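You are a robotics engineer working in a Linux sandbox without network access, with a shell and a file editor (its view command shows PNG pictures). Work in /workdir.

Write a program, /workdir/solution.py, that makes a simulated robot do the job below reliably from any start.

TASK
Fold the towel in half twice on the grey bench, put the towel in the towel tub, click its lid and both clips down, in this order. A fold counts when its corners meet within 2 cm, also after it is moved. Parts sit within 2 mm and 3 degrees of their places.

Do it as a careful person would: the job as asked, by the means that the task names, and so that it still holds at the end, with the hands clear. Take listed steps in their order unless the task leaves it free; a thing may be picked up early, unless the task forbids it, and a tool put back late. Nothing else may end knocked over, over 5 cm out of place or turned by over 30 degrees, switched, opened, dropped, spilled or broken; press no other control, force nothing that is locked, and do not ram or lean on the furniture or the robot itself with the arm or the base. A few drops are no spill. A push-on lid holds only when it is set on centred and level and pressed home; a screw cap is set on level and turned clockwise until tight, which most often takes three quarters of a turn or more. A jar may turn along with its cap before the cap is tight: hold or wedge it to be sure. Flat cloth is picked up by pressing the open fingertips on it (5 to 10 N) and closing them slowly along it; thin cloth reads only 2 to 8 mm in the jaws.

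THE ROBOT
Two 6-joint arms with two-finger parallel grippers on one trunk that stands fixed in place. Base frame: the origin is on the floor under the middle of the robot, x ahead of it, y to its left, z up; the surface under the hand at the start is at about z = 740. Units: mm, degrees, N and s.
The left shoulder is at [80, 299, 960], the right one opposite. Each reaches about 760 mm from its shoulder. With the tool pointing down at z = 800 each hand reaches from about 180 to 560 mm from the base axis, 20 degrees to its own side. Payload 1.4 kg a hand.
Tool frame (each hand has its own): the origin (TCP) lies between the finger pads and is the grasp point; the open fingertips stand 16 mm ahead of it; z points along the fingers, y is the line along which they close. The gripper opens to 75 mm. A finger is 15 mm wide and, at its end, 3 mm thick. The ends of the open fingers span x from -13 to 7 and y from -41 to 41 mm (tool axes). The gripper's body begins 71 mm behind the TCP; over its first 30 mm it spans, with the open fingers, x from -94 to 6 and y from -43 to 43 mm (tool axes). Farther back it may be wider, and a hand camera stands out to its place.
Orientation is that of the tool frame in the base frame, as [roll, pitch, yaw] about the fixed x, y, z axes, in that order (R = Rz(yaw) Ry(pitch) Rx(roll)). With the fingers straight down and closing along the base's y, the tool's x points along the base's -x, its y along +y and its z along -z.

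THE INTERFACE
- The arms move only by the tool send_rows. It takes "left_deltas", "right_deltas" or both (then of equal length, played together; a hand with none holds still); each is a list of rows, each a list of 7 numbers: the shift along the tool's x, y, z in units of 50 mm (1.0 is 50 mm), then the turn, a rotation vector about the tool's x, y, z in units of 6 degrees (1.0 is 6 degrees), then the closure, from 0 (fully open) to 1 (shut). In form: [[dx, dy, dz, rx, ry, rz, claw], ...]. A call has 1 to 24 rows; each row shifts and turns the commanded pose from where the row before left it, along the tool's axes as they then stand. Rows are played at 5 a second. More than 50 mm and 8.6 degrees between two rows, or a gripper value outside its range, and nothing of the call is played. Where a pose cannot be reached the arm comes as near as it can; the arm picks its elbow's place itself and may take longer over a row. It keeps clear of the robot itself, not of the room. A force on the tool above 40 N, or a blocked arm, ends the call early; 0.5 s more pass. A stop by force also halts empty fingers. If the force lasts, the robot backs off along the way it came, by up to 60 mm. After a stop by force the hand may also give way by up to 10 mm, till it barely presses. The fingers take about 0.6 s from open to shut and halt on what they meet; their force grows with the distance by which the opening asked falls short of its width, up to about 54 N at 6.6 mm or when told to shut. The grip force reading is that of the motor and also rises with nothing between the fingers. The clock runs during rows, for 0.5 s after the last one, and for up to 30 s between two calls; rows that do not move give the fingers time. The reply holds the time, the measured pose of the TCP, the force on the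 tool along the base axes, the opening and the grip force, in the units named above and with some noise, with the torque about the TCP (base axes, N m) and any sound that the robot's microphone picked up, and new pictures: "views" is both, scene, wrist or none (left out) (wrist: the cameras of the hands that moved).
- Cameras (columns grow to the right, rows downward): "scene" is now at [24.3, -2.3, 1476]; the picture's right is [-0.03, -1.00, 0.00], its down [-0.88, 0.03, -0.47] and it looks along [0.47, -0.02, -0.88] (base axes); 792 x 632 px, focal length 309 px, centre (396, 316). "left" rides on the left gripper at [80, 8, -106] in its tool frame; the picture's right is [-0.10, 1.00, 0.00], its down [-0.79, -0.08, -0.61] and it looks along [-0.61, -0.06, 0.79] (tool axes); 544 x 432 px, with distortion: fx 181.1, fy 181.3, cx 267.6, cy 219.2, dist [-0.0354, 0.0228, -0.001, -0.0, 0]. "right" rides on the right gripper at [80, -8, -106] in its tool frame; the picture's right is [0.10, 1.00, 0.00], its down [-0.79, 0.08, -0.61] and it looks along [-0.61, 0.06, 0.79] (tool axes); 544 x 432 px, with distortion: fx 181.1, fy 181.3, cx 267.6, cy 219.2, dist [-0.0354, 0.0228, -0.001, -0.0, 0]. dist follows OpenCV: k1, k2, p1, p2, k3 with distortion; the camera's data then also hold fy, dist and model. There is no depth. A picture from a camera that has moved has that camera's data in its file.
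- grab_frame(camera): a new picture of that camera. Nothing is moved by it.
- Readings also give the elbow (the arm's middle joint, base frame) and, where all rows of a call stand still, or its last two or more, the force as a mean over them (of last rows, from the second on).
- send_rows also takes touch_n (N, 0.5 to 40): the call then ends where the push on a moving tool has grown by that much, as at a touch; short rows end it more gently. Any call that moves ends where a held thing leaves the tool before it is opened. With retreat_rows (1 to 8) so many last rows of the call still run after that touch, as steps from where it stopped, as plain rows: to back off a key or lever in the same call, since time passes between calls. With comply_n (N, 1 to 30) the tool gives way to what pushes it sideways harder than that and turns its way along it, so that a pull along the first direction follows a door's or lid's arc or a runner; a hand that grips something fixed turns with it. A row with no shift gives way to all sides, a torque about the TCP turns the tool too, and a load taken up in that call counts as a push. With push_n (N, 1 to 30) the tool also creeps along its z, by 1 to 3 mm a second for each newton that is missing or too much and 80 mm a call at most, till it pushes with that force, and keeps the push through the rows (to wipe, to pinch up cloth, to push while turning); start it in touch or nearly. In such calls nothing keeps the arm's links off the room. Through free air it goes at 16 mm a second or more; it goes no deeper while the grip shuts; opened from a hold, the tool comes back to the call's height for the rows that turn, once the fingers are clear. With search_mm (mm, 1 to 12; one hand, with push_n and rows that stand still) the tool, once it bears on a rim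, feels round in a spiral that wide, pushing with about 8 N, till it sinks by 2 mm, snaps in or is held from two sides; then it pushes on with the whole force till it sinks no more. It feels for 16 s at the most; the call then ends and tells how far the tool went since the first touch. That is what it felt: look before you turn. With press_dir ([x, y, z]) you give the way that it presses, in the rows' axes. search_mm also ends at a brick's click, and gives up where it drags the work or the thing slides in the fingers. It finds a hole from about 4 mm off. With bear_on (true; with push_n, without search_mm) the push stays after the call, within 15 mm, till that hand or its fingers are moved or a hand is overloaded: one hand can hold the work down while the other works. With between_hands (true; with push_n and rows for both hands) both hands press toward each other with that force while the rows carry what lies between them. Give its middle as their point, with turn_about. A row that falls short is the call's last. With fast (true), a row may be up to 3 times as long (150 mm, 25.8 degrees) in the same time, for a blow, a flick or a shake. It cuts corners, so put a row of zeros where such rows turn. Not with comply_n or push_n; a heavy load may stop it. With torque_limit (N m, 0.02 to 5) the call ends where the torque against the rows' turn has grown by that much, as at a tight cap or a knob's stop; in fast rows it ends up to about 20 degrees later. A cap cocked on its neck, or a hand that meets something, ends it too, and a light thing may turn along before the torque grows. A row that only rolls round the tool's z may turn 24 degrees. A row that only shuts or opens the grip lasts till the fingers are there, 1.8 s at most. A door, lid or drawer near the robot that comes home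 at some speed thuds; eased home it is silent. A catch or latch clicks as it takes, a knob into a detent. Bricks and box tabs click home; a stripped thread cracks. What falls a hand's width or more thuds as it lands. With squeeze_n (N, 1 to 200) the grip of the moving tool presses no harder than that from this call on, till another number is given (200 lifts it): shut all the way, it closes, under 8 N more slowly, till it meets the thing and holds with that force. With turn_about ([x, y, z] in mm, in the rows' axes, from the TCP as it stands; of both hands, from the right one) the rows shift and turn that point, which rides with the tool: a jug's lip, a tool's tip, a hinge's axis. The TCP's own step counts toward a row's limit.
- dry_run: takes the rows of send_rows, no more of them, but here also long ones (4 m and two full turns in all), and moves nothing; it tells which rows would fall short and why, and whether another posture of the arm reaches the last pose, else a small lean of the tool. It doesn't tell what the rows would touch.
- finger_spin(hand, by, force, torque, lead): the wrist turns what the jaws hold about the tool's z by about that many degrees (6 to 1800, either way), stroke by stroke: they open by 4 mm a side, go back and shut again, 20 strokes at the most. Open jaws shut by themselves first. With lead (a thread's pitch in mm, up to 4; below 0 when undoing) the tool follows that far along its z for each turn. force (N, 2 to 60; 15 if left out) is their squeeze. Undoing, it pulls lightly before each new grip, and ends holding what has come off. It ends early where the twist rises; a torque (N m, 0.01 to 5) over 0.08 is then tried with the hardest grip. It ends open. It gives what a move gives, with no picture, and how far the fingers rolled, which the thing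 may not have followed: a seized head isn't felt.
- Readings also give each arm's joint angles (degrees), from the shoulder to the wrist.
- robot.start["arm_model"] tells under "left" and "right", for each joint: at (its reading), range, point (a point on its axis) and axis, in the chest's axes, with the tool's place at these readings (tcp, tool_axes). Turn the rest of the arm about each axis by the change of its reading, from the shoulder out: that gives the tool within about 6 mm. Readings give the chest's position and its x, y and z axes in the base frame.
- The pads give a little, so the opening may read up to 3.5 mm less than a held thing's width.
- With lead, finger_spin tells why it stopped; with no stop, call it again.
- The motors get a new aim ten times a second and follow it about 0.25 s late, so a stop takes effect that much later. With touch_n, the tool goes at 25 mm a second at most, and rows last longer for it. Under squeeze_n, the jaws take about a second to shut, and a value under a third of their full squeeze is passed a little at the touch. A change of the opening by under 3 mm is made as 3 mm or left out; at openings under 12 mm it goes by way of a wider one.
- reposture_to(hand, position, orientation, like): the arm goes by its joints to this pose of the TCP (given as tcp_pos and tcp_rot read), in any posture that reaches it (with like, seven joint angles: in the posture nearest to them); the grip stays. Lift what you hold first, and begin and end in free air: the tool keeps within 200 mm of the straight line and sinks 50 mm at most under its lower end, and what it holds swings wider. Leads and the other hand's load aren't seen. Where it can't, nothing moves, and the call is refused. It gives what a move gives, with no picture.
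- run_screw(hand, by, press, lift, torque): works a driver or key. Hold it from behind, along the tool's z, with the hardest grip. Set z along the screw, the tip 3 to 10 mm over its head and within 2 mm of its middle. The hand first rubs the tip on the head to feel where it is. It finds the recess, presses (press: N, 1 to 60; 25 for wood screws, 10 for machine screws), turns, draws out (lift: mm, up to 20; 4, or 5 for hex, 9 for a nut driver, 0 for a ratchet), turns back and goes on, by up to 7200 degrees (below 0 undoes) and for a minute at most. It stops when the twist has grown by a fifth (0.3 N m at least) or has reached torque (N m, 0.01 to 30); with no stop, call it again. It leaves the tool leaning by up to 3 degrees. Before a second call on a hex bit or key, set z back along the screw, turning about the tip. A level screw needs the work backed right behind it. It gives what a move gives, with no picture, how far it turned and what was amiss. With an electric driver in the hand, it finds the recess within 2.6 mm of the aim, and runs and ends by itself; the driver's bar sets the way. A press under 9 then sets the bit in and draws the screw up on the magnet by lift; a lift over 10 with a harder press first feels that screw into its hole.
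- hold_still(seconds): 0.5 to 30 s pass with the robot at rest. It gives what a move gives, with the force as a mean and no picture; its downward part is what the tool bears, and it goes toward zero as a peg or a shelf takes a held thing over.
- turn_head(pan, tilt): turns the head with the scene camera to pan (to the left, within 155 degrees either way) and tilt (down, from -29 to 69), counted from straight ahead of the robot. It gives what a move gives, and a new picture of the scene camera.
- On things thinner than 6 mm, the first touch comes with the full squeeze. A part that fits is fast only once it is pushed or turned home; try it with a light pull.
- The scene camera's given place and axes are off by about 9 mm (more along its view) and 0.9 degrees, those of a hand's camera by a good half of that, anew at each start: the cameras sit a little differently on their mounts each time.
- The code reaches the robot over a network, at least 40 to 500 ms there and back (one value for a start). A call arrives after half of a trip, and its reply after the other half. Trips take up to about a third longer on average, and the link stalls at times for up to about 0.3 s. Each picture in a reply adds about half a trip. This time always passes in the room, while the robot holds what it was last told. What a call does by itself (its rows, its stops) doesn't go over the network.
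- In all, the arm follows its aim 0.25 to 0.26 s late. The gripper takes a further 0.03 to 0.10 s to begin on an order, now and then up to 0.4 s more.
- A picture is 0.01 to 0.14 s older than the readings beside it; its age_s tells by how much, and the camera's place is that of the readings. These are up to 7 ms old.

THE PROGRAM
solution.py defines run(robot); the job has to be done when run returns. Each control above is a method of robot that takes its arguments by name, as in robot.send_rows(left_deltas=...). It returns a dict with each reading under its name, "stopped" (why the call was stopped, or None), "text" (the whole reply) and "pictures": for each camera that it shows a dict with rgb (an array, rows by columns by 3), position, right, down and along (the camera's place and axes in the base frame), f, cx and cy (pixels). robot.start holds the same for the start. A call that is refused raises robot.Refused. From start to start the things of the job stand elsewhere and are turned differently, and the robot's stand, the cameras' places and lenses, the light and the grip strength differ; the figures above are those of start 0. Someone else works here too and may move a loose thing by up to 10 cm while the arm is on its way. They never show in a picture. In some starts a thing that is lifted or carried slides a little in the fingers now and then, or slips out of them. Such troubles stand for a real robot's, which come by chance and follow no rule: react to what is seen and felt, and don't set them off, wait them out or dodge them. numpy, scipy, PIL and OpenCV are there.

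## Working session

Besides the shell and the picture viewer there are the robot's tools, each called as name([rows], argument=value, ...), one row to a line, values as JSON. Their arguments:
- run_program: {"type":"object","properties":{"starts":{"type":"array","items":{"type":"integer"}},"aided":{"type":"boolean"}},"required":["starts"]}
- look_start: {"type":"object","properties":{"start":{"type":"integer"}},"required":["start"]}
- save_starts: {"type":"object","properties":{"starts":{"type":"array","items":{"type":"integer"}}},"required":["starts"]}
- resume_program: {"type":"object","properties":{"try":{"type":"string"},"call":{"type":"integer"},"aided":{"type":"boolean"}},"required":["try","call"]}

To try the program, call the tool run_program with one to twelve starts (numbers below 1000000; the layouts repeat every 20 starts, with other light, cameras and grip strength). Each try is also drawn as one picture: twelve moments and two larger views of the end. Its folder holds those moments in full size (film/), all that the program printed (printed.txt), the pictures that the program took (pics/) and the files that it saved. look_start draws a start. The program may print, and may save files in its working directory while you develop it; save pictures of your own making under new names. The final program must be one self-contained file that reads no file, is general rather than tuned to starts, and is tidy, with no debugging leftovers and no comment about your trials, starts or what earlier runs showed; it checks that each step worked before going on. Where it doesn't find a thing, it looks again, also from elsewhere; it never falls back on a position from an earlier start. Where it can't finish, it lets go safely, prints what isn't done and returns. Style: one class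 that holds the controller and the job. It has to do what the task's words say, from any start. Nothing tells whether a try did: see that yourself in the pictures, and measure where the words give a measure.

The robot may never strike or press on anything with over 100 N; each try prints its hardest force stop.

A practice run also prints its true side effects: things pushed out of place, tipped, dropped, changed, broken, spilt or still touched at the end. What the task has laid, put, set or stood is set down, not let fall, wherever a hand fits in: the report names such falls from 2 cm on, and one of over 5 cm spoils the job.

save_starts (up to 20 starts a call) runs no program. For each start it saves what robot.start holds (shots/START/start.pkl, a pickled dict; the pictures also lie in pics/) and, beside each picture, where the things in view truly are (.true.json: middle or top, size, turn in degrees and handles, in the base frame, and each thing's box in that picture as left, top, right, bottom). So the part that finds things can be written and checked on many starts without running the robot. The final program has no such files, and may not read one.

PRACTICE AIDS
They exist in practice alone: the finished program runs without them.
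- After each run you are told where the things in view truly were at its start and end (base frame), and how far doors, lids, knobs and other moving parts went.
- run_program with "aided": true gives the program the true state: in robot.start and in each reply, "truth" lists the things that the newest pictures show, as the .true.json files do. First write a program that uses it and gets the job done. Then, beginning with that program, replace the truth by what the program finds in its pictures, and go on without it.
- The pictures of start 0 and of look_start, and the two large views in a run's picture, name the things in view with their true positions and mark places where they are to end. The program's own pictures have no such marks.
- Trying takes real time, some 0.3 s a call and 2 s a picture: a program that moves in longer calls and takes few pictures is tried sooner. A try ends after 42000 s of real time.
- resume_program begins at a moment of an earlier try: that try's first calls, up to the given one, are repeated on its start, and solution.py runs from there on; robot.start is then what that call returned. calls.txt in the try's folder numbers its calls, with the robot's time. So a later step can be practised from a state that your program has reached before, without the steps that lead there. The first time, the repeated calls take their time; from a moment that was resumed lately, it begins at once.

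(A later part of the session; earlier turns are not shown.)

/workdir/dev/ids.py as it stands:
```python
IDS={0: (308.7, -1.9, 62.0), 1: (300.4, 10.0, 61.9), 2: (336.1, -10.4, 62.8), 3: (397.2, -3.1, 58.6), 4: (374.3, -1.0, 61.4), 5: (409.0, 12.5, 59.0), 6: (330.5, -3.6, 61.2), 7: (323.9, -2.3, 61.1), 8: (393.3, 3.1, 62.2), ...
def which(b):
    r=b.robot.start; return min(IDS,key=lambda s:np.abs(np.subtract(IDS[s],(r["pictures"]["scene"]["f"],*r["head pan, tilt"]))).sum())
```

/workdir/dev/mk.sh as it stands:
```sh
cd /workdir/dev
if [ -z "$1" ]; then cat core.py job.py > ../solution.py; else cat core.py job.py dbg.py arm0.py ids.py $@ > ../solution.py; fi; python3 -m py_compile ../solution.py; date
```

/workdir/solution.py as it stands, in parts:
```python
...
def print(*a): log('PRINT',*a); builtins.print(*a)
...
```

```bash
cd /workdir/dev; sed -n 340,660p job.py
```

```text
    def see_packet(self):
        """Measure from where to where the folded towel reaches, ahead and in from the bench's end."""
        x, inset = self.packet.mean(1)
        self.travel(right={**self.waypoint("right", self.spot(x + 20, inset, 110), self.bench[1]), "opening": FULL_OPENING})
        outline = self.place_of(self.see_towel(self.view("right"), 6))[:, :2]
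        self.packet = np.c_[outline.min(0), outline.max(0)]
        wider, longer = np.ptp(self.packet, axis=1) - np.array(TOWEL) / 2
        hangs_over = self.packet[1, 0] < -10
        if abs(wider) > 28 or not (-70 if hangs_over else -28) < longer < 28:
            raise RuntimeError("the corners of the towel do not meet")

    def slide_packet(self, overhang=OVERHANG):
        """Slide the folded towel under the fingertips until its hems, on average, stand out so far over the bench's end."""
        for _ in range(3):
            x, hems = self.packet[0].mean(), self.packet[1, 1] - PACKET_LENGTH
            if abs(hems + overhang) < 3.5:
                return
            behind = max(overhang, -hems) + FULL_OPENING / 2 + 16
            start, end = self.spot(x - 5, hems + behind, 6), self.spot(x - 5, behind - overhang + 3, 6)
            R = self.attitude("right", [start, end], self.bench[1])
            self.move(20, right=[dict(p=start + Z * 50, R=R), dict(p=start + Z * 15)])
            self.move(8, right=[dict(p=start), dict(force=-Z * SLIDE_FORCE), dict(force=(unit(end - start) / 2 - Z) * SLIDE_FORCE),
                                dict(p=end), {}, dict(force=NO_FORCE), dict(p=end + Z * 24)])
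            self.see_packet()

    def take_packet(self):
        """Grip all four layers by their faces where they overhang the bench, and let the towel hang."""
        yaw = self.bench[1]

        def way(*places):
            return [self.waypoint("right", self.spot(x, inset, height), yaw, self.drape_tilt, roll) for inset, height, roll in places]

        def holds_all():
            return FOUR_LAYERS[0] < self.opening("right") < FOUR_LAYERS[1]

        for more, height in ((4, 2), (8, 0), (0, -3), (0, 0)):
            x = self.packet[0, 0] + PACKET_GRIP
            p, outside = self.spot(x, -4, height), self.spot(x, -36, height)
            R = self.attitude("right", [p, outside], yaw, 15, 55)
            self.move(35, 8, right=[dict(p=outside + Z * 60, R=R, opening=FULL_OPENING), dict(p=outside)])
            self.move(10, right=[dict(p=p - Z * 2), {}] + [dict(p=p - Z * opening / 30, opening=opening) for opening in (60, 48, 36, 24)])
            self.move(hold=4, squeeze=PACKET_SQUEEZE, right=dict(opening=0))
            self.drape = self.packet[1, 1] - self.place_of(self.pose("right")[0])[1]
            self.drape_tilt = np.degrees(np.arcsin(R[:, 2] @ toward(yaw)))
            if holds_all() and self.move(18, right=way((0, 25, 50))) and holds_all():
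                break
            self.move(10, right=[dict(p=p + Z * 4, R=R), dict(opening=30), {}, dict(p=outside)])
            self.see_packet()
            self.slide_packet(OVERHANG + more)
        else:
            raise RuntimeError("cannot grip all layers of the folded towel")
        if not self.move(18, right=way((22, 80, 25), (90, 155, 0), (120, self.drape + 30, 0), (90, self.drape + 85, 0))):
            raise RuntimeError("the towel slipped from the fingers")

    def lay_packet(self):
        """Set the hanging towel's fold down at one end of the tub and draw the rest down toward the other."""

        def at(along, height, roll=0):
            lengthwise, side = self.tub_lie()
            yaw = lengthwise - 90 * side
            p = over(self.tub_pose()[0] + toward(lengthwise) * along + toward(yaw) * (PACKET_GRIP - 70), height)
            choices = [facing(yaw, self.drape_tilt, side * angle) for angle in np.arange(roll, 50, 5)]
            return dict(p=p, R=next((R for R in choices if self.reaches("right", p, R)), choices[0]))

        drape, end, aside = self.drape, 105 - self.drape, self.aim["right"]
        self.move(22, 6, hold=2, right=at(55, drape + 85))
        if not self.refine(self.view("scene"), ("tub",), (3, 2, 1.5), 0.35):
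            self.move(22, 6, right=aside)
            self.look_for("tub")
            self.move(22, 6, hold=2, right=at(55, drape + 85))
        way = [at(65, drape + 42), at(102, drape + 22), at(100, drape + 10), at(42, drape - 28, 15),
               at(end + 40, 80, 36), at(end + 11, 40, 36), at(end + 4, 24, 28), at(end, 13, 20)]
        if self.opening("right") < EMPTY or not self.move(14, right=way):
            raise RuntimeError("the towel slipped from the fingers")
        self.move(12, right=[dict(opening=16), dict(opening=30), {}, at(end - 8, 30, 20), at(end - 14, 60, 20), at(end - 14, 100, 20)])

    # ---- The tub ----

    def take_tub(self):
        """Grip the tub's left wall."""

        def at_wall(height, inward=0):
            rim, R = self.tub_pose()
            yaw = wrapped(heading(R[:, 0]), 90)
            half = np.abs(toward(yaw + 90) @ R[:, :2]) @ TUB_RIM[:2] / 2
            p = rim + toward(yaw + 90) * half - toward(yaw) * 30 - Z * 24
            return dict(p=p + Z * height - toward(yaw + 90) * inward, R=self.attitude("left", [p, p + Z * 100], yaw, 15))

        for _ in range(4):
            self.travel(left=dict(at_wall(100, 60), opening=45))
            if self.refine(self.view("left"), ("tub",), (14, 8, 4, 2), 0.35):
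                self.move(20, hold=1, left=[at_wall(50), at_wall(10), at_wall(0), {}, dict(opening=0)])
                if EMPTY < self.opening("left") < 10:
                    return
            self.release("left")
            self.park("left")
            self.look_for("tub", "lid")
        raise RuntimeError("cannot grip the tub")

    def fetch_tub(self):
        """Slide the held tub round the lid to where both hands reach it."""
        (rim, R), (tip, hand_R), taken = self.tub_pose(), self.pose("left"), self.lid_outline()
        turn = turned(Z * wrapped(self.bench[1] - heading(R[:, 0]), 90))
        half = np.abs(turned(Z * -self.bench[1]) @ turn @ R)[:2, :2] @ (CLIP_PIVOT[0], TUB_RIM[1] / 2 + 2)
        x, inset, _ = self.place_of(rim)
        lane = max(x - 8, min(x + 8, taken[:, 0].max() + half[0] + 8))
        goal = (max(380, self.homes["lid"][0][0] + 10),
                max(half[1] + 10, min(taken[:, 1].min() - half[1] - 20, self.place_of(Y * -30)[1])))
        self.move(18, 4, hold=1, left=[dict(p=self.spot(*place, TUB_HEIGHT) + turn @ (tip - rim), R=turn @ hand_R)
                                       for place in ((lane, inset - 50), (lane, goal[1]), goal)])
        new_tip, new_R = self.pose("left")
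        turn = turned(Z * turn_of(new_R @ hand_R.T)[2])
        self.suppose("tub", (*(new_tip + turn @ (rim - tip))[:2], heading(turn @ R[:, 0])), (8, 8, 4))
        self.release("left", opening=30, lift=100)
        seen = self.refine(self.view("left"), ("tub",), (18, 10, 4, 2), 0.3)
        self.park("left")
        if not (seen and self.refine(self.view("scene"), ("tub",), (3, 2, 1.5), 0.35)):
            self.look_for("tub")

    def pack(self):
        """Put the folded towel in the tub."""
        self.slide_packet()
        self.park("left")
        self.look_for("tub", "lid")
        self.take_tub()
        self.take_packet()
        self.fetch_tub()
        self.lay_packet()
        self.park("right")
        view = self.view("scene")
        self.suppose("tub", self.state[self.slots["tub"]], (6, 6, 3))
        if not self.refine(view, ("tub",), (4, 2, 1.5), 0.55):
            self.look_for("tub")
        rim, R = self.tub_pose()
        if not (np.abs((self.see_towel(view, 12) - rim) @ R)[:, :2] < np.array(TUB_RIM[:2]) / 2 + 8).all():
            raise RuntimeError("the towel does not lie inside the tub")

    # ---- The lid ----

    def lid_turn(self, R):
        """The turn, mostly none or a quarter to the left, that brings the lid in line with these axes."""
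        return wrapped(heading(R[:, 0]) - heading(self.lid_pose()[1][:, 0]) - 45, 180) + 45

    def take_handle(self, yaw, goal, goal_R):
        """Grip the lid's handle with the hand's heading nearest to yaw, tilted so that it can bring it to the goal."""
        there = self.attitude("left", [over(goal, SEAT + HANDLE_GRIP + 30)], yaw + self.lid_turn(goal_R), 20)
        tilt = np.degrees(np.arccos(-there[2, 2]))
        for height in (110, 0):
            lid, lid_R = self.lid_pose()
            quarters = round((yaw - heading(lid_R[:, 0])) / 90)
            p, R = lid + lid_R[:, 2] * HANDLE_GRIP, lid_R @ facing(90 * quarters, tilt)
            if height:
                self.travel(left=dict(p=p + Z * height, R=R, opening=FULL_OPENING if quarters % 2 else 45))
                if not self.refine(self.view("left"), ("lid",), (14, 8, 4, 2)):
                    return False
        self.move(20, left=[dict(p=p + Z * 35, R=R), dict(p=p + Z * 10), dict(p=p), {}, {}, dict(opening=0)])
        tip, R = self.pose("left")
        self.grip = R.T @ (lid - tip), R.T @ lid_R
        if self.opening("left") > 10 and self.see_held_lid("left"):
            return np.linalg.norm(self.grip[0]) < HANDLE_GRIP + 8
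        return False

    def see_held_lid(self, *cameras):
        """Measure how the lid sits in the hand."""
        tip, hand_R = self.pose("left")
        p, R = tip + hand_R @ self.grip[0], hand_R @ self.grip[1]
        yaw = heading(R[:, 0])
        self.suppose("lid", (*(p - Z * BENCH), *turn_of(R @ turned(-Z * yaw))[:2], yaw), (4, 4, 3, 2, 2, 2))
        shares = [self.refine(self.view(name), ("lid",), (4, 2, 2) if name == "scene" else (24, 14, 8, 4, 2), 0.15)
                  for name in cameras]
        p, R = self.lid_pose()
        self.grip, self.held = (hand_R.T @ (p - tip), hand_R.T @ R), (p, R, self.aim["left"])
        return any(shares)

    def carry_lid(self, p, R):
        """The waypoint that brings the held lid from where it was last seen to this pose."""
        lid, lid_R, aim = self.held
        return dict(p=p + R @ lid_R.T @ (aim["p"] - lid), R=R @ lid_R.T @ aim["R"])

    def set_lid(self):
        """Carry the held lid over the tub, centre it by sight, and press it on. True where it snapped home."""
        rim, R = self.tub_pose()
        seat, (lid, lid_R) = over(rim, SEAT), self.lid_pose()
        R = turned(Z * (heading(lid_R[:, 0]) + self.lid_turn(R)))
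        if not self.move(20, 6, hold=2, left=[self.carry_lid(over(lid, SEAT + 35), turned(Z * heading(lid_R[:, 0]))),
                                              self.carry_lid(seat + Z * 35, R), self.carry_lid(seat + Z * 25, R)]):
            return False
        for height in (17, 15):
            if not (self.see_held_lid("left", "scene") and self.move(8, hold=1, left=self.carry_lid(seat + Z * height, R))):
                return False
        self.heard = ""
        self.move(4, left=[self.carry_lid(seat, R), dict(force=-Z * 2)])
        for radius in (6, 12):
            if "snap" not in self.heard:
                self.move(left=[self.carry_lid(seat + toward(angle) * radius, R) for angle in range(0, 400, 40)]
                          + [self.carry_lid(seat, R)])
        for force in (12, 25):
            self.move(left=dict(force=-Z * force))
            if "snap" in self.heard:
                break
        self.move(left=dict(force=-Z))
        return self.see_held_lid("left", "scene") and "snap" in self.heard

    def put_lid_on(self):
        for _ in range(6):
            rest = self.lid_pose()
            if self.take_handle(-90, *self.tub_pose()):
                if self.set_lid():
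                    return
                if self.opening("left") > 10:
                    lid, R = self.lid_pose()
                    self.move(20, 6, left=[self.carry_lid(over(lid, SEAT + 35), R),
                                           self.carry_lid(over(rest[0], SEAT + 35), rest[1]), self.carry_lid(*rest)])
            self.release("left")
            self.park("left")
            self.look_for("lid", "tub")
        raise RuntimeError("the lid does not snap onto the tub")

    def slide_tub(self, yaw, *places):
        """Slide the closed tub by its handle through these places, turning it to yaw on the way to the first."""
        R = turned(Z * yaw)
        self.move(14, 5, hold=1, left=[self.carry_lid(over(place, SEAT), R) for place in places])
        self.see_held_lid("left")
        self.release("left", lift=110)

    def see_closed_lid(self, hand):
        x, y, *_, yaw = self.state[self.slots["lid"]]
        self.suppose("lid", (x, y, SEAT, 0, 0, yaw), (8, 8, 0.1, 0.05, 0.05, 4))
        return self.refine(self.view(hand), ("lid",), (20, 10, 4, 2))

    def close_clip(self, hand, force):
        """Sweep the clip on this hand's side down with one fingertip, bear on the lid with the other, and squeeze.

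        True where it clicked."""
        side, opening, lid = SIDE[hand], 58.0, self.lid_pose()[0]
        lookout = self.waypoint(hand, lid + Y * side * 40 + Z * 130, self.bench[1], 20)
        self.travel(**{hand: dict(lookout, opening=opening)})
        if not self.see_closed_lid(hand):
            self.park(hand)
            self.look_for("closed_lid")
            return False
        lid, R = self.lid_pose()
        yaw, roll = wrapped(heading(R[:, 0]) + 90, 180), -30.0 * side
        outward = toward(yaw + 90 * side)
        pivot = lid + outward * CLIP_PIVOT[0] + Z * CLIP_PIVOT[1] - facing(yaw, 0, roll)[:, 1] * side * opening / 2
        points = [pivot + outward * out + Z * up for out, up in ((22, 55), (22, 15), (22, -4), (18, -15), (11, -23))]
        self.heard = ""
        self.move(30, 8, **{hand: [dict(p=points[0] + Z * 20, R=self.attitude(hand, points, yaw, 10, roll)), dict(p=points[0])]})
        self.move(6, squeeze=200, **{hand: [dict(p=p) for p in points[1:]] + [dict(force=-Z * force)]})
        for squeeze in (8, 14, 20, 26):
            if "click" not in self.heard:
                self.move(**{hand: [dict(opening=opening - squeeze, p=points[-1] + Z * 0.5 * (k % 2)) for k in range(3)]})
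        self.move(30, 8, **{hand: [dict(opening=opening + 10), {}, dict(force=NO_FORCE), dict(p=points[0] + Z * 40)]})
        return "click" in self.heard

    def close_clips(self):
        """Bring the tub in front of the robot, with a clip to either side, and close them."""
        (lid, R), (x, y, _) = self.lid_pose(), self.homes["lid"][0]
        yaw = heading(R[:, 0])
        self.slide_tub(yaw + wrapped(self.bench[1] + 135 - yaw, 180) - 45, (max(410, x + 40), min(y - 50, 100)))
        self.see_closed_lid("left")
        for hand in HANDS:
            if not any(self.close_clip(hand, force) for force in (16, 20, 24, 28)):
                raise RuntimeError(f"the {hand} clip does not click down")
            self.park(hand)

    def return_tub(self):
        """Slide the closed tub back to where it stood, a finger's width short of the wall."""
        home, R = self.homes["tub"]
        home = home - toward(self.bench[1]) * 10
        for _ in range(3):
            if self.take_handle(-self.lid_turn(R), home, R):
                lid, lid_R = self.lid_pose()
                self.slide_tub(heading(lid_R[:, 0]) + self.lid_turn(R), (home[0] - 70, lid[1]), (home[0] - 20, home[1]), home)
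                return
            self.release("left")
            self.park("left")
            self.look_for("closed_lid")
        raise RuntimeError("cannot grip the lid's handle")

    # ---- The job ----

    def give_up(self):
        """Set down whatever is held, let go, and take the hands away."""
        for hand in HANDS:
            try:
                if self.aim[hand]["opening"] == 0 and self.opening(hand) > EMPTY:
                    tip = self.pose(hand)[0]
                    self.move(15, **{hand: dict(p=over(tip, min(tip[2] - BENCH, 30)), force=NO_FORCE)})
                self.release(hand)
                self.park(hand)
            except (RuntimeError, self.robot.Refused) as trouble:
                print(f"The {hand} hand could not be taken away: {trouble}")

    def run(self):
        steps = [("find the things", self.survey), ("fold the towel once", self.first_fold),
                 ("fold it again", self.second_fold), ("put it in the tub", self.pack),
                 ("click the lid on", self.put_lid_on), ("click both clips down", self.close_clips),
                 ("slide the tub back", self.return_tub)]
        for k, (_, step) in enumerate(steps):
            try:
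                step()
            except (RuntimeError, self.robot.Refused) as trouble:
                print(f"Stopped: {trouble}. Not done: {', '.join(name for name, _ in steps[k:])}.")
                self.give_up()
                return
        self.park(*HANDS)
        print("The towel lies folded in the tub, and the lid and both clips are down.")


def run(robot):
    TowelPacker(robot).run()
```

```bash
cd /workdir/dev; sh mk.sh; grep -n -i "truth\|open(\|debug\|pickle" ../solution.py; python3 - <<'E'
import re
s=open('/workdir/solution.py').read()
for n in re.findall(r'^([A-Z_]+) =',s,re.M)+re.findall(r'def (\w+)',s):
    if len(re.findall(r'\b'+n+r'\b',s))<2: print('once:',n)
E
cp ../solution.py clean_030.py
```

```text
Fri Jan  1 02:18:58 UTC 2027
once: __init__
once: lid_edges
once: tub_edges
once: towel_edges
once: find_closed_lid
once: find_tub
once: find_towel
```

run_program(starts=[1000,1001,1002,1003,1004,1005,1006,1007,1008,1009])

```text
start 1000: the program ran to its end; ended at 247 s after 112 calls; force stops 0; side effects: none; picture: runs/030_start1000/film.png
truly, at the start (base frame, mm): towel middle [389.0, -105.0, 742.0], its own corners [[247.0, -282.0, 743.0], [527.0, -281.0, 741.0], [538.0, 70.0, 741.0], [243.0, 71.0, 741.0]], 95% lying open; grey bench top [469.0, 350.0, 740.0], turned -90.0 degrees; towel tub top [608.0, 284.0, 744.0], turned -103.0 degrees; towel tub middle [608.0, 284.0, 769.0], turned -103.0 degrees; blue tub lid middle [340.0, 230.0, 758.0], turned 95.0 degrees; crumpled t-shirt middle [372.0, 545.0, 770.0], its own corners (two of the hem, then the upper outer ends) [[295.0, 565.0, 742.0], [361.0, 516.0, 744.0], [360.0, 459.0, 741.0], [317.0, 634.0, 741.0]], the middle of its top edge [471.0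, 520.0, 749.0], 18% lying open; right tub clip middle [328.0, 362.0, 754.0], turned to 99.8 degrees (shut 0.0, open 100.0); left tub clip middle [352.0, 98.0, 754.0], turned to 99.8 degrees (shut 0.0, open 100.0); folded orange t-shirt middle [372.0, 835.0, 771.0], turned -89.0 degrees; folded orange t-shirt middle [381.0, 828.0, 750.0], turned -91.0 degrees
truly, at the end (base frame, mm): grey bench top [469.0, 350.0, 740.0], turned -90.0 degrees; towel tub middle [605.0, 274.0, 769.0], turned -103.0 degrees; blue tub lid middle [605.0, 274.0, 808.0], turned 77.0 degrees; crumpled t-shirt middle [372.0, 545.0, 770.0], its own corners (two of the hem, then the upper outer ends) [[295.0, 565.0, 742.0], [361.0, 516.0, 744.0], [360.0, 459.0, 741.0], [317.0, 634.0, 741.0]], the middle of its top edge [471.0, 520.0, 749.0], 18% lying open; folded orange t-shirt middle [372.0, 835.0, 771.0], turned -89.0 degrees; folded orange t-shirt middle [381.0, 828.0, 750.0], turned -91.0 degrees
truly, parts that move: right tub clip turns from 0 (shut) to 100 (open) degrees: 99.8 at the start, -0 to 99.8 on the way, -0 at the end; left tub clip turns from 0 (shut) to 100 (open) degrees: 99.8 at the start, -0 to 99.8 on the way, -0 at the end
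The towel lies folded in the tub, and the lid and both clips are down.

start 1001: the program ran to its end; ended at 239 s after 107 calls; force stops 0; side effects: none; picture: runs/030_start1001/film.png
truly, at the start (base frame, mm): towel middle [389.0, -105.0, 742.0], its own corners [[247.0, -282.0, 743.0], [527.0, -281.0, 741.0], [538.0, 70.0, 741.0], [243.0, 71.0, 741.0]], 95% lying open; grey bench top [469.0, 350.0, 740.0], turned -90.0 degrees; towel tub top [600.0, 241.0, 744.0], turned -95.0 degrees; towel tub middle [600.0, 241.0, 769.0], turned -95.0 degrees; blue tub lid middle [337.0, 254.0, 758.0], turned -92.0 degrees; right tub clip middle [333.0, 121.0, 754.0], turned to 99.9 degrees (shut 0.0, open 100.0); left tub clip middle [340.0, 386.0, 754.0], turned to 99.9 degrees (shut 0.0, open 100.0); crumpled t-shirt middle [372.0, 545.0, 770.0], its own corners (two of the hem, then the upper outer ends) [[295.0, 565.0, 742.0], [361.0, 516.0, 744.0], [360.0, 459.0, 741.0], [317.0, 634.0, 741.0]], the middle of its top edge [471.0, 520.0, 749.0], 18% lying open
truly, at the end (base frame, mm): grey bench top [469.0, 350.0, 740.0], turned -90.0 degrees; towel tub middle [593.0, 237.0, 769.0], turned -95.0 degrees; blue tub lid middle [593.0, 237.0, 808.0], turned -95.0 degrees; crumpled t-shirt middle [372.0, 545.0, 770.0], its own corners (two of the hem, then the upper outer ends) [[295.0, 565.0, 742.0], [361.0, 516.0, 744.0], [360.0, 459.0, 741.0], [317.0, 634.0, 741.0]], the middle of its top edge [471.0, 520.0, 749.0], 18% lying open; folded orange t-shirt middle [372.0, 835.0, 771.0], turned -89.0 degrees; folded orange t-shirt middle [381.0, 828.0, 750.0], turned -91.0 degrees; left tub clip middle [603.0, 357.0, 785.0], turned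 to -0.0 degrees (shut 0.0, open 100.0)
truly, parts that move: right tub clip turns from 0 (shut) to 100 (open) degrees: 99.9 at the start, -0 to 99.9 on the way, -0 at the end; left tub clip turns from 0 (shut) to 100 (open) degrees: 99.9 at the start, -0 to 99.9 on the way, -0 at the end
The towel lies folded in the tub, and the lid and both clips are down.

start 1002: the program ran to its end; ended at 278 s after 113 calls; force stops 0; side effects: none; picture: runs/030_start1002/film.png
truly, at the start (base frame, mm): towel middle [339.0, -205.0, 742.0], its own corners [[197.0, -382.0, 743.0], [477.0, -381.0, 741.0], [488.0, -30.0, 741.0], [193.0, -29.0, 741.0]], 95% lying open; grey bench top [419.0, 250.0, 740.0], turned -90.0 degrees; towel tub top [569.0, 120.0, 744.0], turned 92.0 degrees; towel tub middle [569.0, 120.0, 769.0], turned 92.0 degrees; blue tub lid middle [284.0, 181.0, 758.0], turned -87.0 degrees; right tub clip middle [290.0, 49.0, 754.0], turned to 99.9 degrees (shut 0.0, open 100.0); left tub clip middle [278.0, 313.0, 754.0], turned to 99.9 degrees (shut 0.0, open 100.0); crumpled t-shirt middle [322.0, 445.0, 770.0], its own corners (two of the hem, then the upper outer ends) [[245.0, 465.0, 742.0], [311.0, 416.0, 744.0], [310.0, 359.0, 741.0], [267.0, 534.0, 741.0]], the middle of its top edge [421.0, 420.0, 749.0], 18% lying open
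truly, at the end (base frame, mm): grey bench top [419.0, 250.0, 740.0], turned -90.0 degrees; towel tub middle [556.0, 112.0, 769.0], turned 91.0 degrees; blue tub lid middle [556.0, 112.0, 808.0], turned -88.0 degrees; crumpled t-shirt middle [322.0, 445.0, 770.0], its own corners (two of the hem, then the upper outer ends) [[245.0, 465.0, 742.0], [311.0, 416.0, 744.0], [310.0, 359.0, 741.0], [267.0, 534.0, 741.0]], the middle of its top edge [421.0, 420.0, 749.0], 18% lying open; folded orange t-shirt middle [322.0, 735.0, 771.0], turned -89.0 degrees; folded orange t-shirt middle [331.0, 728.0, 750.0], turned -91.0 degrees
truly, parts that move: right tub clip turns from 0 (shut) to 100 (open) degrees: 99.9 at the start, -0 to 99.9 on the way, -0 at the end; left tub clip turns from 0 (shut) to 100 (open) degrees: 99.9 at the start, -0 to 99.9 on the way, -0 at the end
The towel lies folded in the tub, and the lid and both clips are down.

start 1003: the program ran to its end; ended at 263 s after 115 calls; force stops 0; side effects: none; picture: runs/030_start1003/film.png
truly, at the start (base frame, mm): towel middle [463.0, -212.0, 742.0], its own corners [[319.0, -388.0, 743.0], [600.0, -389.0, 741.0], [613.0, -38.0, 741.0], [318.0, -35.0, 741.0]], 95% lying open; grey bench top [519.0, 250.0, 740.0], turned -90.0 degrees; towel tub top [652.0, 154.0, 744.0], turned 69.0 degrees; towel tub middle [652.0, 154.0, 769.0], turned 69.0 degrees; blue tub lid middle [389.0, 155.0, 758.0], turned -90.0 degrees; crumpled t-shirt middle [422.0, 445.0, 770.0], its own corners (two of the hem, then the upper outer ends) [[345.0, 465.0, 742.0], [411.0, 416.0, 744.0], [410.0, 359.0, 741.0], [367.0, 534.0, 741.0]], the middle of its top edge [521.0, 420.0, 749.0],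 18% lying open; right tub clip middle [389.0, 22.0, 754.0], turned to 99.9 degrees (shut 0.0, open 100.0); left tub clip middle [389.0, 288.0, 754.0], turned to 99.9 degrees (shut 0.0, open 100.0); folded orange t-shirt middle [422.0, 735.0, 771.0], turned -89.0 degrees; folded orange t-shirt middle [431.0, 728.0, 750.0], turned -91.0 degrees
truly, at the end (base frame, mm): grey bench top [519.0, 250.0, 740.0], turned -90.0 degrees; towel tub middle [651.0, 133.0, 769.0], turned 68.0 degrees; blue tub lid middle [651.0, 133.0, 808.0], turned -112.0 degrees; crumpled t-shirt middle [422.0, 445.0, 770.0], its own corners (two of the hem, then the upper outer ends) [[345.0, 465.0, 742.0], [411.0, 416.0, 744.0], [410.0, 359.0, 741.0], [367.0, 534.0, 741.0]], the middle of its top edge [521.0, 420.0, 749.0], 18% lying open; folded orange t-shirt middle [422.0, 735.0, 771.0], turned -89.0 degrees; folded orange t-shirt middle [431.0, 728.0, 750.0], turned -91.0 degrees
truly, parts that move: right tub clip turns from 0 (shut) to 100 (open) degrees: 99.9 at the start, -0 to 99.9 on the way, -0 at the end; left tub clip turns from 0 (shut) to 100 (open) degrees: 99.9 at the start, -0 to 99.9 on the way, -0 at the end; mailer front wall turns from 90 (shut) to 0 (open) degrees: 0 at the start, 0 to 0 on the way, 0 at the end
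The towel lies folded in the tub, and the lid and both clips are down.

start 1004: the program ran to its end; ended at 275 s after 119 calls; force stops 0; side effects: none; picture: runs/030_start1004/film.png
truly, at the start (base frame, mm): towel middle [389.0, -155.0, 742.0], its own corners [[247.0, -332.0, 743.0], [527.0, -331.0, 741.0], [538.0, 20.0, 741.0], [243.0, 21.0, 741.0]], 95% lying open; grey bench top [469.0, 300.0, 740.0], turned -90.0 degrees; towel tub top [599.0, 161.0, 744.0], turned 96.0 degrees; towel tub middle [599.0, 161.0, 769.0], turned 96.0 degrees; blue tub lid middle [336.0, 170.0, 758.0], turned -86.0 degrees; crumpled t-shirt middle [372.0, 495.0, 770.0], its own corners (two of the hem, then the upper outer ends) [[295.0, 515.0, 742.0], [361.0, 466.0, 744.0], [360.0, 409.0, 741.0], [317.0, 584.0, 741.0]], the middle of its top edge [471.0, 470.0, 749.0], 18% lying open; left tub clip middle [328.0, 303.0, 754.0], turned to 99.9 degrees (shut 0.0, open 100.0); right tub clip middle [345.0, 38.0, 754.0], turned to 99.9 degrees (shut 0.0, open 100.0); folded orange t-shirt middle [372.0, 785.0, 771.0], turned -89.0 degrees; folded orange t-shirt middle [381.0, 778.0, 750.0], turned -91.0 degrees
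truly, at the end (base frame, mm): grey bench top [469.0, 300.0, 740.0], turned -90.0 degrees; towel tub middle [586.0, 156.0, 769.0], turned 97.0 degrees; blue tub lid middle [586.0, 156.0, 808.0], turned -83.0 degrees; crumpled t-shirt middle [372.0, 495.0, 770.0], its own corners (two of the hem, then the upper outer ends) [[295.0, 515.0, 742.0], [361.0, 466.0, 744.0], [360.0, 409.0, 741.0], [317.0, 584.0, 741.0]], the middle of its top edge [471.0, 470.0, 749.0], 18% lying open; folded orange t-shirt middle [372.0, 785.0, 771.0], turned -89.0 degrees; folded orange t-shirt middle [381.0, 778.0, 750.0], turned -91.0 degrees
truly, parts that move: left tub clip turns from 0 (shut) to 100 (open) degrees: 99.9 at the start, -0 to 99.9 on the way, -0 at the end; right tub clip turns from 0 (shut) to 100 (open) degrees: 99.9 at the start, -0 to 99.9 on the way, -0 at the end
The towel lies folded in the tub, and the lid and both clips are down.

start 1005: the program ran to its end; ended at 278 s after 109 calls; force stops 0; side effects: none; picture: runs/030_start1005/film.png
truly, at the start (base frame, mm): towel middle [407.0, -41.0, 742.0], its own corners [[253.0, -208.0, 743.0], [532.0, -227.0, 741.0], [568.0, 123.0, 741.0], [273.0, 145.0, 741.0]], 94% lying open; grey bench top [519.0, 400.0, 740.0], turned -90.0 degrees; towel tub top [672.0, 378.0, 744.0], turned -8.0 degrees; towel tub middle [672.0, 378.0, 769.0], turned -8.0 degrees; blue tub lid middle [380.0, 329.0, 758.0], turned -95.0 degrees; right tub clip middle [369.0, 197.0, 754.0], turned to 99.9 degrees (shut 0.0, open 100.0); left tub clip middle [391.0, 461.0, 754.0], turned to 99.9 degrees (shut 0.0, open 100.0); crumpled t-shirt middle [422.0, 595.0, 770.0], its own corners (two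 of the hem, then the upper outer ends) [[345.0, 615.0, 742.0], [411.0, 566.0, 744.0], [410.0, 509.0, 741.0], [367.0, 684.0, 741.0]], the middle of its top edge [521.0, 570.0, 749.0], 18% lying open
truly, at the end (base frame, mm): grey bench top [519.0, 400.0, 740.0], turned -90.0 degrees; towel tub middle [667.0, 374.0, 769.0], turned -9.0 degrees; blue tub lid middle [667.0, 374.0, 808.0], turned -9.0 degrees; crumpled t-shirt middle [422.0, 595.0, 770.0], its own corners (two of the hem, then the upper outer ends) [[345.0, 615.0, 742.0], [411.0, 566.0, 744.0], [410.0, 509.0, 741.0], [367.0, 684.0, 741.0]], the middle of its top edge [521.0, 570.0, 749.0], 18% lying open; left tub clip middle [548.0, 393.0, 785.0], turned to -0.0 degrees (shut 0.0, open 100.0); folded orange t-shirt middle [422.0, 885.0, 771.0], turned -89.0 degrees; folded orange t-shirt middle [431.0, 878.0, 750.0], turned -91.0 degrees
truly, parts that move: right tub clip turns from 0 (shut) to 100 (open) degrees: 99.9 at the start, -0 to 99.9 on the way, -0 at the end; left tub clip turns from 0 (shut) to 100 (open) degrees: 99.9 at the start, -0 to 99.9 on the way, -0 at the end; mailer front wall turns from 90 (shut) to 0 (open) degrees: 0 at the start, 0 to 0 on the way, 0 at the end
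The towel lies folded in the tub, and the lid and both clips are down.

start 1006: the program ran to its end; ended at 271 s after 114 calls; force stops 0; side effects: none; picture: runs/030_start1006/film.png
truly, at the start (base frame, mm): towel middle [389.0, -155.0, 742.0], its own corners [[247.0, -332.0, 743.0], [527.0, -331.0, 741.0], [538.0, 20.0, 741.0], [243.0, 21.0, 741.0]], 95% lying open; grey bench top [469.0, 300.0, 740.0], turned -90.0 degrees; towel tub top [614.0, 160.0, 744.0], turned 168.0 degrees; towel tub middle [614.0, 160.0, 769.0], turned 168.0 degrees; blue tub lid middle [332.0, 173.0, 758.0], turned -92.0 degrees; right tub clip middle [327.0, 40.0, 754.0], turned to 99.9 degrees (shut 0.0, open 100.0); left tub clip middle [337.0, 305.0, 754.0], turned to 99.9 degrees (shut 0.0, open 100.0); crumpled t-shirt middle [372.0, 495.0, 770.0], its own corners (two of the hem, then the upper outer ends) [[295.0, 515.0, 742.0], [361.0, 466.0, 744.0], [360.0, 409.0, 741.0], [317.0, 584.0, 741.0]], the middle of its top edge [471.0, 470.0, 749.0], 18% lying open
truly, at the end (base frame, mm): grey bench top [469.0, 300.0, 740.0], turned -90.0 degrees; towel tub middle [601.0, 151.0, 769.0], turned 168.0 degrees; blue tub lid middle [601.0, 151.0, 808.0], turned -12.0 degrees; crumpled t-shirt middle [372.0, 495.0, 770.0], its own corners (two of the hem, then the upper outer ends) [[295.0, 515.0, 742.0], [361.0, 466.0, 744.0], [360.0, 409.0, 741.0], [317.0, 584.0, 741.0]], the middle of its top edge [471.0, 470.0, 749.0], 18% lying open; folded orange t-shirt middle [372.0, 785.0, 771.0], turned -89.0 degrees; folded orange t-shirt middle [381.0, 778.0, 750.0], turned -91.0 degrees
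truly, parts that move: right tub clip turns from 0 (shut) to 100 (open) degrees: 99.9 at the start, -0 to 99.9 on the way, -0 at the end; left tub clip turns from 0 (shut) to 100 (open) degrees: 99.9 at the start, -0 to 99.9 on the way, -0 at the end
The towel lies folded in the tub, and the lid and both clips are down.

start 1007: the program ran to its end; ended at 264 s after 109 calls; force stops 0; side effects: none; picture: runs/030_start1007/film.png
truly, at the start (base frame, mm): towel middle [389.0, -155.0, 742.0], its own corners [[247.0, -332.0, 743.0], [527.0, -331.0, 741.0], [538.0, 20.0, 741.0], [243.0, 21.0, 741.0]], 95% lying open; grey bench top [469.0, 300.0, 740.0], turned -90.0 degrees; towel tub top [595.0, 138.0, 744.0], turned -3.0 degrees; towel tub middle [595.0, 138.0, 769.0], turned -3.0 degrees; blue tub lid middle [339.0, 156.0, 758.0], turned -94.0 degrees; crumpled t-shirt middle [372.0, 495.0, 770.0], its own corners (two of the hem, then the upper outer ends) [[295.0, 515.0, 742.0], [361.0, 466.0, 744.0], [360.0, 409.0, 741.0], [317.0, 584.0, 741.0]], the middle of its top edge [471.0, 470.0, 749.0], 18% lying open; right tub clip middle [331.0, 24.0, 754.0], turned to 99.9 degrees (shut 0.0, open 100.0); left tub clip middle [347.0, 289.0, 754.0], turned to 99.9 degrees (shut 0.0, open 100.0); folded orange t-shirt middle [372.0, 785.0, 771.0], turned -89.0 degrees; folded orange t-shirt middle [381.0, 778.0, 750.0], turned -91.0 degrees
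truly, at the end (base frame, mm): grey bench top [469.0, 300.0, 740.0], turned -90.0 degrees; towel tub middle [577.0, 134.0, 769.0], turned -3.0 degrees; blue tub lid middle [577.0, 134.0, 808.0], turned -3.0 degrees; crumpled t-shirt middle [372.0, 495.0, 770.0], its own corners (two of the hem, then the upper outer ends) [[295.0, 515.0, 742.0], [361.0, 466.0, 744.0], [360.0, 409.0, 741.0], [317.0, 584.0, 741.0]], the middle of its top edge [471.0, 470.0, 749.0], 18% lying open; folded orange t-shirt middle [372.0, 785.0, 771.0], turned -89.0 degrees; folded orange t-shirt middle [381.0, 778.0, 750.0], turned -91.0 degrees
truly, parts that move: right tub clip turns from 0 (shut) to 100 (open) degrees: 99.9 at the start, -0 to 99.9 on the way, -0 at the end; left tub clip turns from 0 (shut) to 100 (open) degrees: 99.9 at the start, 0 to 99.9 on the way, -0 at the end
The towel lies folded in the tub, and the lid and both clips are down.

start 1008: the program ran to its end; ended at 250 s after 110 calls; force stops 0; side effects: none; picture: runs/030_start1008/film.png
truly, at the start (base frame, mm): towel middle [413.0, -111.0, 742.0], its own corners [[268.0, -286.0, 743.0], [549.0, -289.0, 741.0], [564.0, 62.0, 741.0], [269.0, 67.0, 741.0]], 94% lying open; grey bench top [469.0, 300.0, 740.0], turned -90.0 degrees; towel tub top [602.0, 266.0, 744.0], turned -3.0 degrees; towel tub middle [602.0, 266.0, 769.0], turned -3.0 degrees; blue tub lid middle [335.0, 210.0, 758.0], turned -97.0 degrees; right tub clip middle [319.0, 79.0, 754.0], turned to 99.9 degrees (shut 0.0, open 100.0); left tub clip middle [351.0, 342.0, 754.0], turned to 99.9 degrees (shut 0.0, open 100.0); crumpled t-shirt middle [372.0, 495.0, 770.0], its own corners (two of the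 hem, then the upper outer ends) [[295.0, 515.0, 742.0], [361.0, 466.0, 744.0], [360.0, 409.0, 741.0], [317.0, 584.0, 741.0]], the middle of its top edge [471.0, 470.0, 749.0], 18% lying open
truly, at the end (base frame, mm): grey bench top [469.0, 300.0, 740.0], turned -90.0 degrees; towel tub middle [596.0, 261.0, 769.0], turned -4.0 degrees; blue tub lid middle [596.0, 261.0, 808.0], turned -4.0 degrees; crumpled t-shirt middle [372.0, 495.0, 770.0], its own corners (two of the hem, then the upper outer ends) [[295.0, 515.0, 742.0], [361.0, 466.0, 744.0], [360.0, 409.0, 741.0], [317.0, 584.0, 741.0]], the middle of its top edge [471.0, 470.0, 749.0], 18% lying open; folded orange t-shirt middle [372.0, 785.0, 771.0], turned -89.0 degrees; folded orange t-shirt middle [381.0, 778.0, 750.0], turned -91.0 degrees; left tub clip middle [476.0, 271.0, 785.0], turned to -0.0 degrees (shut 0.0, open 100.0)
truly, parts that move: right tub clip turns from 0 (shut) to 100 (open) degrees: 99.9 at the start, -0 to 99.9 on the way, -0 at the end; left tub clip turns from 0 (shut) to 100 (open) degrees: 99.9 at the start, -0 to 99.9 on the way, -0 at the end
The towel lies folded in the tub, and the lid and both clips are down.

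start 1009: the program ran to its end; ended at 271 s after 120 calls; force stops 0; side effects: none; picture: runs/030_start1009/film.png
truly, at the start (base frame, mm): towel middle [477.0, -39.0, 742.0], its own corners [[327.0, -210.0, 743.0], [607.0, -221.0, 741.0], [634.0, 129.0, 741.0], [339.0, 143.0, 741.0]], 94% lying open; grey bench top [519.0, 400.0, 740.0], turned -90.0 degrees; towel tub top [657.0, 331.0, 744.0], turned -100.0 degrees; towel tub middle [657.0, 331.0, 769.0], turned -100.0 degrees; blue tub lid middle [384.0, 353.0, 758.0], turned -88.0 degrees; left tub clip middle [380.0, 486.0, 754.0], turned to 99.9 degrees (shut 0.0, open 100.0); right tub clip middle [388.0, 221.0, 754.0], turned to 99.9 degrees (shut 0.0, open 100.0); crumpled t-shirt middle [422.0, 595.0, 770.0], its own corners (two of the hem, then the upper outer ends) [[345.0, 615.0, 742.0], [411.0, 566.0, 744.0], [410.0, 509.0, 741.0], [367.0, 684.0, 741.0]], the middle of its top edge [521.0, 570.0, 749.0], 18% lying open
truly, at the end (base frame, mm): grey bench top [519.0, 400.0, 740.0], turned -90.0 degrees; towel tub middle [662.0, 309.0, 769.0], turned -101.0 degrees; blue tub lid middle [662.0, 309.0, 808.0], turned -101.0 degrees; crumpled t-shirt middle [422.0, 595.0, 770.0], its own corners (two of the hem, then the upper outer ends) [[345.0, 615.0, 742.0], [411.0, 566.0, 744.0], [410.0, 509.0, 741.0], [367.0, 684.0, 741.0]], the middle of its top edge [521.0, 570.0, 749.0], 18% lying open; folded orange t-shirt middle [422.0, 885.0, 771.0], turned -89.0 degrees; folded orange t-shirt middle [431.0, 878.0, 750.0], turned -91.0 degrees
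truly, parts that move: left tub clip turns from 0 (shut) to 100 (open) degrees: 99.9 at the start, -0 to 99.9 on the way, -0 at the end; right tub clip turns from 0 (shut) to 100 (open) degrees: 99.9 at the start, -0 to 99.9 on the way, -0 at the end; mailer right front ear turns from 90 (shut) to 0 (open) degrees: -0 at the start, -0 to -0 on the way, -0 at the end; mailer front wall turns from 90 (shut) to 0 (open) degrees: 0 at the start, 0 to 0 on the way, 0 at the end
The towel lies folded in the tub, and the lid and both clips are down.
```

```bash
cd /workdir; ls runs/030_start1000 runs/030_start1000/pics | head -80; head -60 runs/030_start1000/calls.txt | cut -c1-110; cat dev/pm.py; cat dev/rel.py
```

```text
runs/030_start1000:
calls.txt
film
film.png
pics
printed.txt
solution.py

runs/030_start1000/pics:
000_left.json
000_left.png
000_right.json
000_right.png
000_scene.json
000_scene.png
002_scene.json
002_scene.png
005_left.json
005_left.png
006_right.json
006_right.png
013_left.json
013_left.png
014_right.json
014_right.png
016_left.json
016_left.png
017_right.json
017_right.png
020_left.json
020_left.png
021_right.json
021_right.png
026_left.json
026_left.png
027_right.json
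027_right.png
031_right.json
031_right.png
038_right.json
038_right.png
043_right.json
043_right.png
048_right.json
048_right.png
050_scene.json
050_scene.png
052_left.json
052_left.png
058_scene.json
058_scene.png
060_left.json
060_left.png
073_left.json
073_left.png
076_scene.json
076_scene.png
078_scene.json
078_scene.png
084_scene.json
084_scene.png
086_left.json
086_left.png
088_left.json
088_left.png
091_left.json
091_left.png
092_scene.json
092_scene.png
094_left.json
094_left.png
095_scene.json
095_scene.png
100_left.json
100_left.png
101_scene.json
101_scene.png
103_left.json
103_left.png
105_left.json
1 4.4 s send_rows
2 4.5 s grab_frame
3 11.2 s send_rows
4 11.3 s grab_frame
5 11.3 s grab_frame
6 15.6 s send_rows
7 19.8 s send_rows
8 21.4 s send_rows
9 25.4 s send_rows
10 25.5 s grab_frame
11 25.6 s grab_frame
12 28.4 s send_rows
13 28.5 s grab_frame
14 28.6 s grab_frame
15 34.5 s send_rows
16 34.6 s grab_frame
17 34.7 s grab_frame
18 39.4 s send_rows
19 43.5 s send_rows
20 47.1 s send_rows
21 47.2 s grab_frame
22 47.3 s grab_frame
23 51.4 s send_rows
24 55.6 s send_rows
25 55.6 s grab_frame
26 58.4 s send_rows
27 64.4 s send_rows
28 69.6 s send_rows
29 69.7 s grab_frame
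30 73.1 s send_rows
31 76.7 s send_rows
32 79.1 s send_rows
33 79.2 s grab_frame
34 81.0 s send_rows
35 84.3 s send_rows
36 86.1 s send_rows
37 86.2 s grab_frame
38 89.0 s send_rows
39 89.1 s grab_frame
40 93.3 s send_rows
41 93.3 s grab_frame
42 96.5 s send_rows
43 99.1 s send_rows
44 102.3 s send_rows
45 102.3 s grab_frame
46 106.9 s send_rows
47 107.0 s grab_frame
48 110.2 s send_rows
49 112.8 s send_rows
50 115.8 s send_rows
51 118.3 s send_rows
52 119.4 s send_rows
53 123.4 s send_rows
54 128.8 s send_rows
55 130.8 s send_rows
56 133.2 s send_rows
57 133.3 s grab_frame
58 137.2 s send_rows
59 137.3 s grab_frame
60 140.5 s send_rows
# montage by call index: pm.py cols crop(l,t,r,b|-) scale run:idx[,idx..] ...   idx may be "name+k": k-th picture after ...
import sys,pickle,numpy as np
from PIL import Image,ImageDraw
cols=int(sys.argv[1]); crop=None if sys.argv[2]=='-' else tuple(map(int,sys.argv[2].split(','))); sc=float(sys.argv[3]); ims=[]
for a in sys.argv[4:]:
    r,ix=a.split(':'); b,s=r.split('/'); L=pickle.load(open(f'/workdir/runs/{b}_start{s}/log.pkl','rb'))[0]
    for i in map(int,ix.split(',')):
        while not L[i][2].get('pictures'): i+=1
        n,p=list(L[i][2]['pictures'].items())[0]; im=Image.fromarray(np.uint8(p['rgb']))
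        if n=='scene': im=im.crop((210,170,560,448)).resize((544,432),Image.BICUBIC)
        if crop: im=im.crop(crop) if n!='scene' else im.resize((crop[2]-crop[0],crop[3]-crop[1]))
        im=im.resize((int(im.width*sc),int(im.height*sc)),Image.BICUBIC); ImageDraw.Draw(im).text((3,3),f'{s} #{i} {n}',fill='red'); ims.append(im)
w,h=ims[0].size; W=Image.new('RGB',(w*cols,h*((len(ims)+cols-1)//cols)))
for i,im in enumerate(ims): W.paste(im,(i%cols*w,i//cols*h))
W.save('/workdir/pics/z.png')
# corners 1,2,3 relative to corner 0 at key moments
import sys,re,glob,pickle,numpy as np
from scipy.spatial.distance import pdist
b=sys.argv[1]
for d in sorted(glob.glob(f'/workdir/runs/{b}_start*'),key=lambda d:int(d.split('start')[1])):
    s=d.split('start')[1]
    if sys.argv[2:] and s not in sys.argv[2:]: continue
    L=pickle.load(open(d+'/log.pkl','rb'))[0]; txt=open(d+'/log.txt').read()
    def C(i): return np.array(next(x for _,_,r in L[i::-1] for x in r.get('truth') or [] if x['name']=='towel')['own_corners']).astype(int)
    def I(n): return [int(m) for m in re.findall(r'#(\d+) t\d+ r\d+ %s '%n,txt)]
    out=[s]
    for n,ix in(('F1',I('first_fold')[-1:]),('bench',I('see_packet')[-1:]),('end',[len(L)-1])):
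        for i in ix:
            c=C(i); out.append('%s %2d '%(n,pdist(c[:2]).max() if n=='F1' else pdist(c).max())+' '.join('(%d %d %d)'%tuple(v) for v in ((c[1]-c[0],c[2]-c[3]) if n=='F1' else c[[1,3,2]]-c[0])))
    print(' | '.join(o.ljust(w) for o,w in zip(out,(2,28,42,40))))
```

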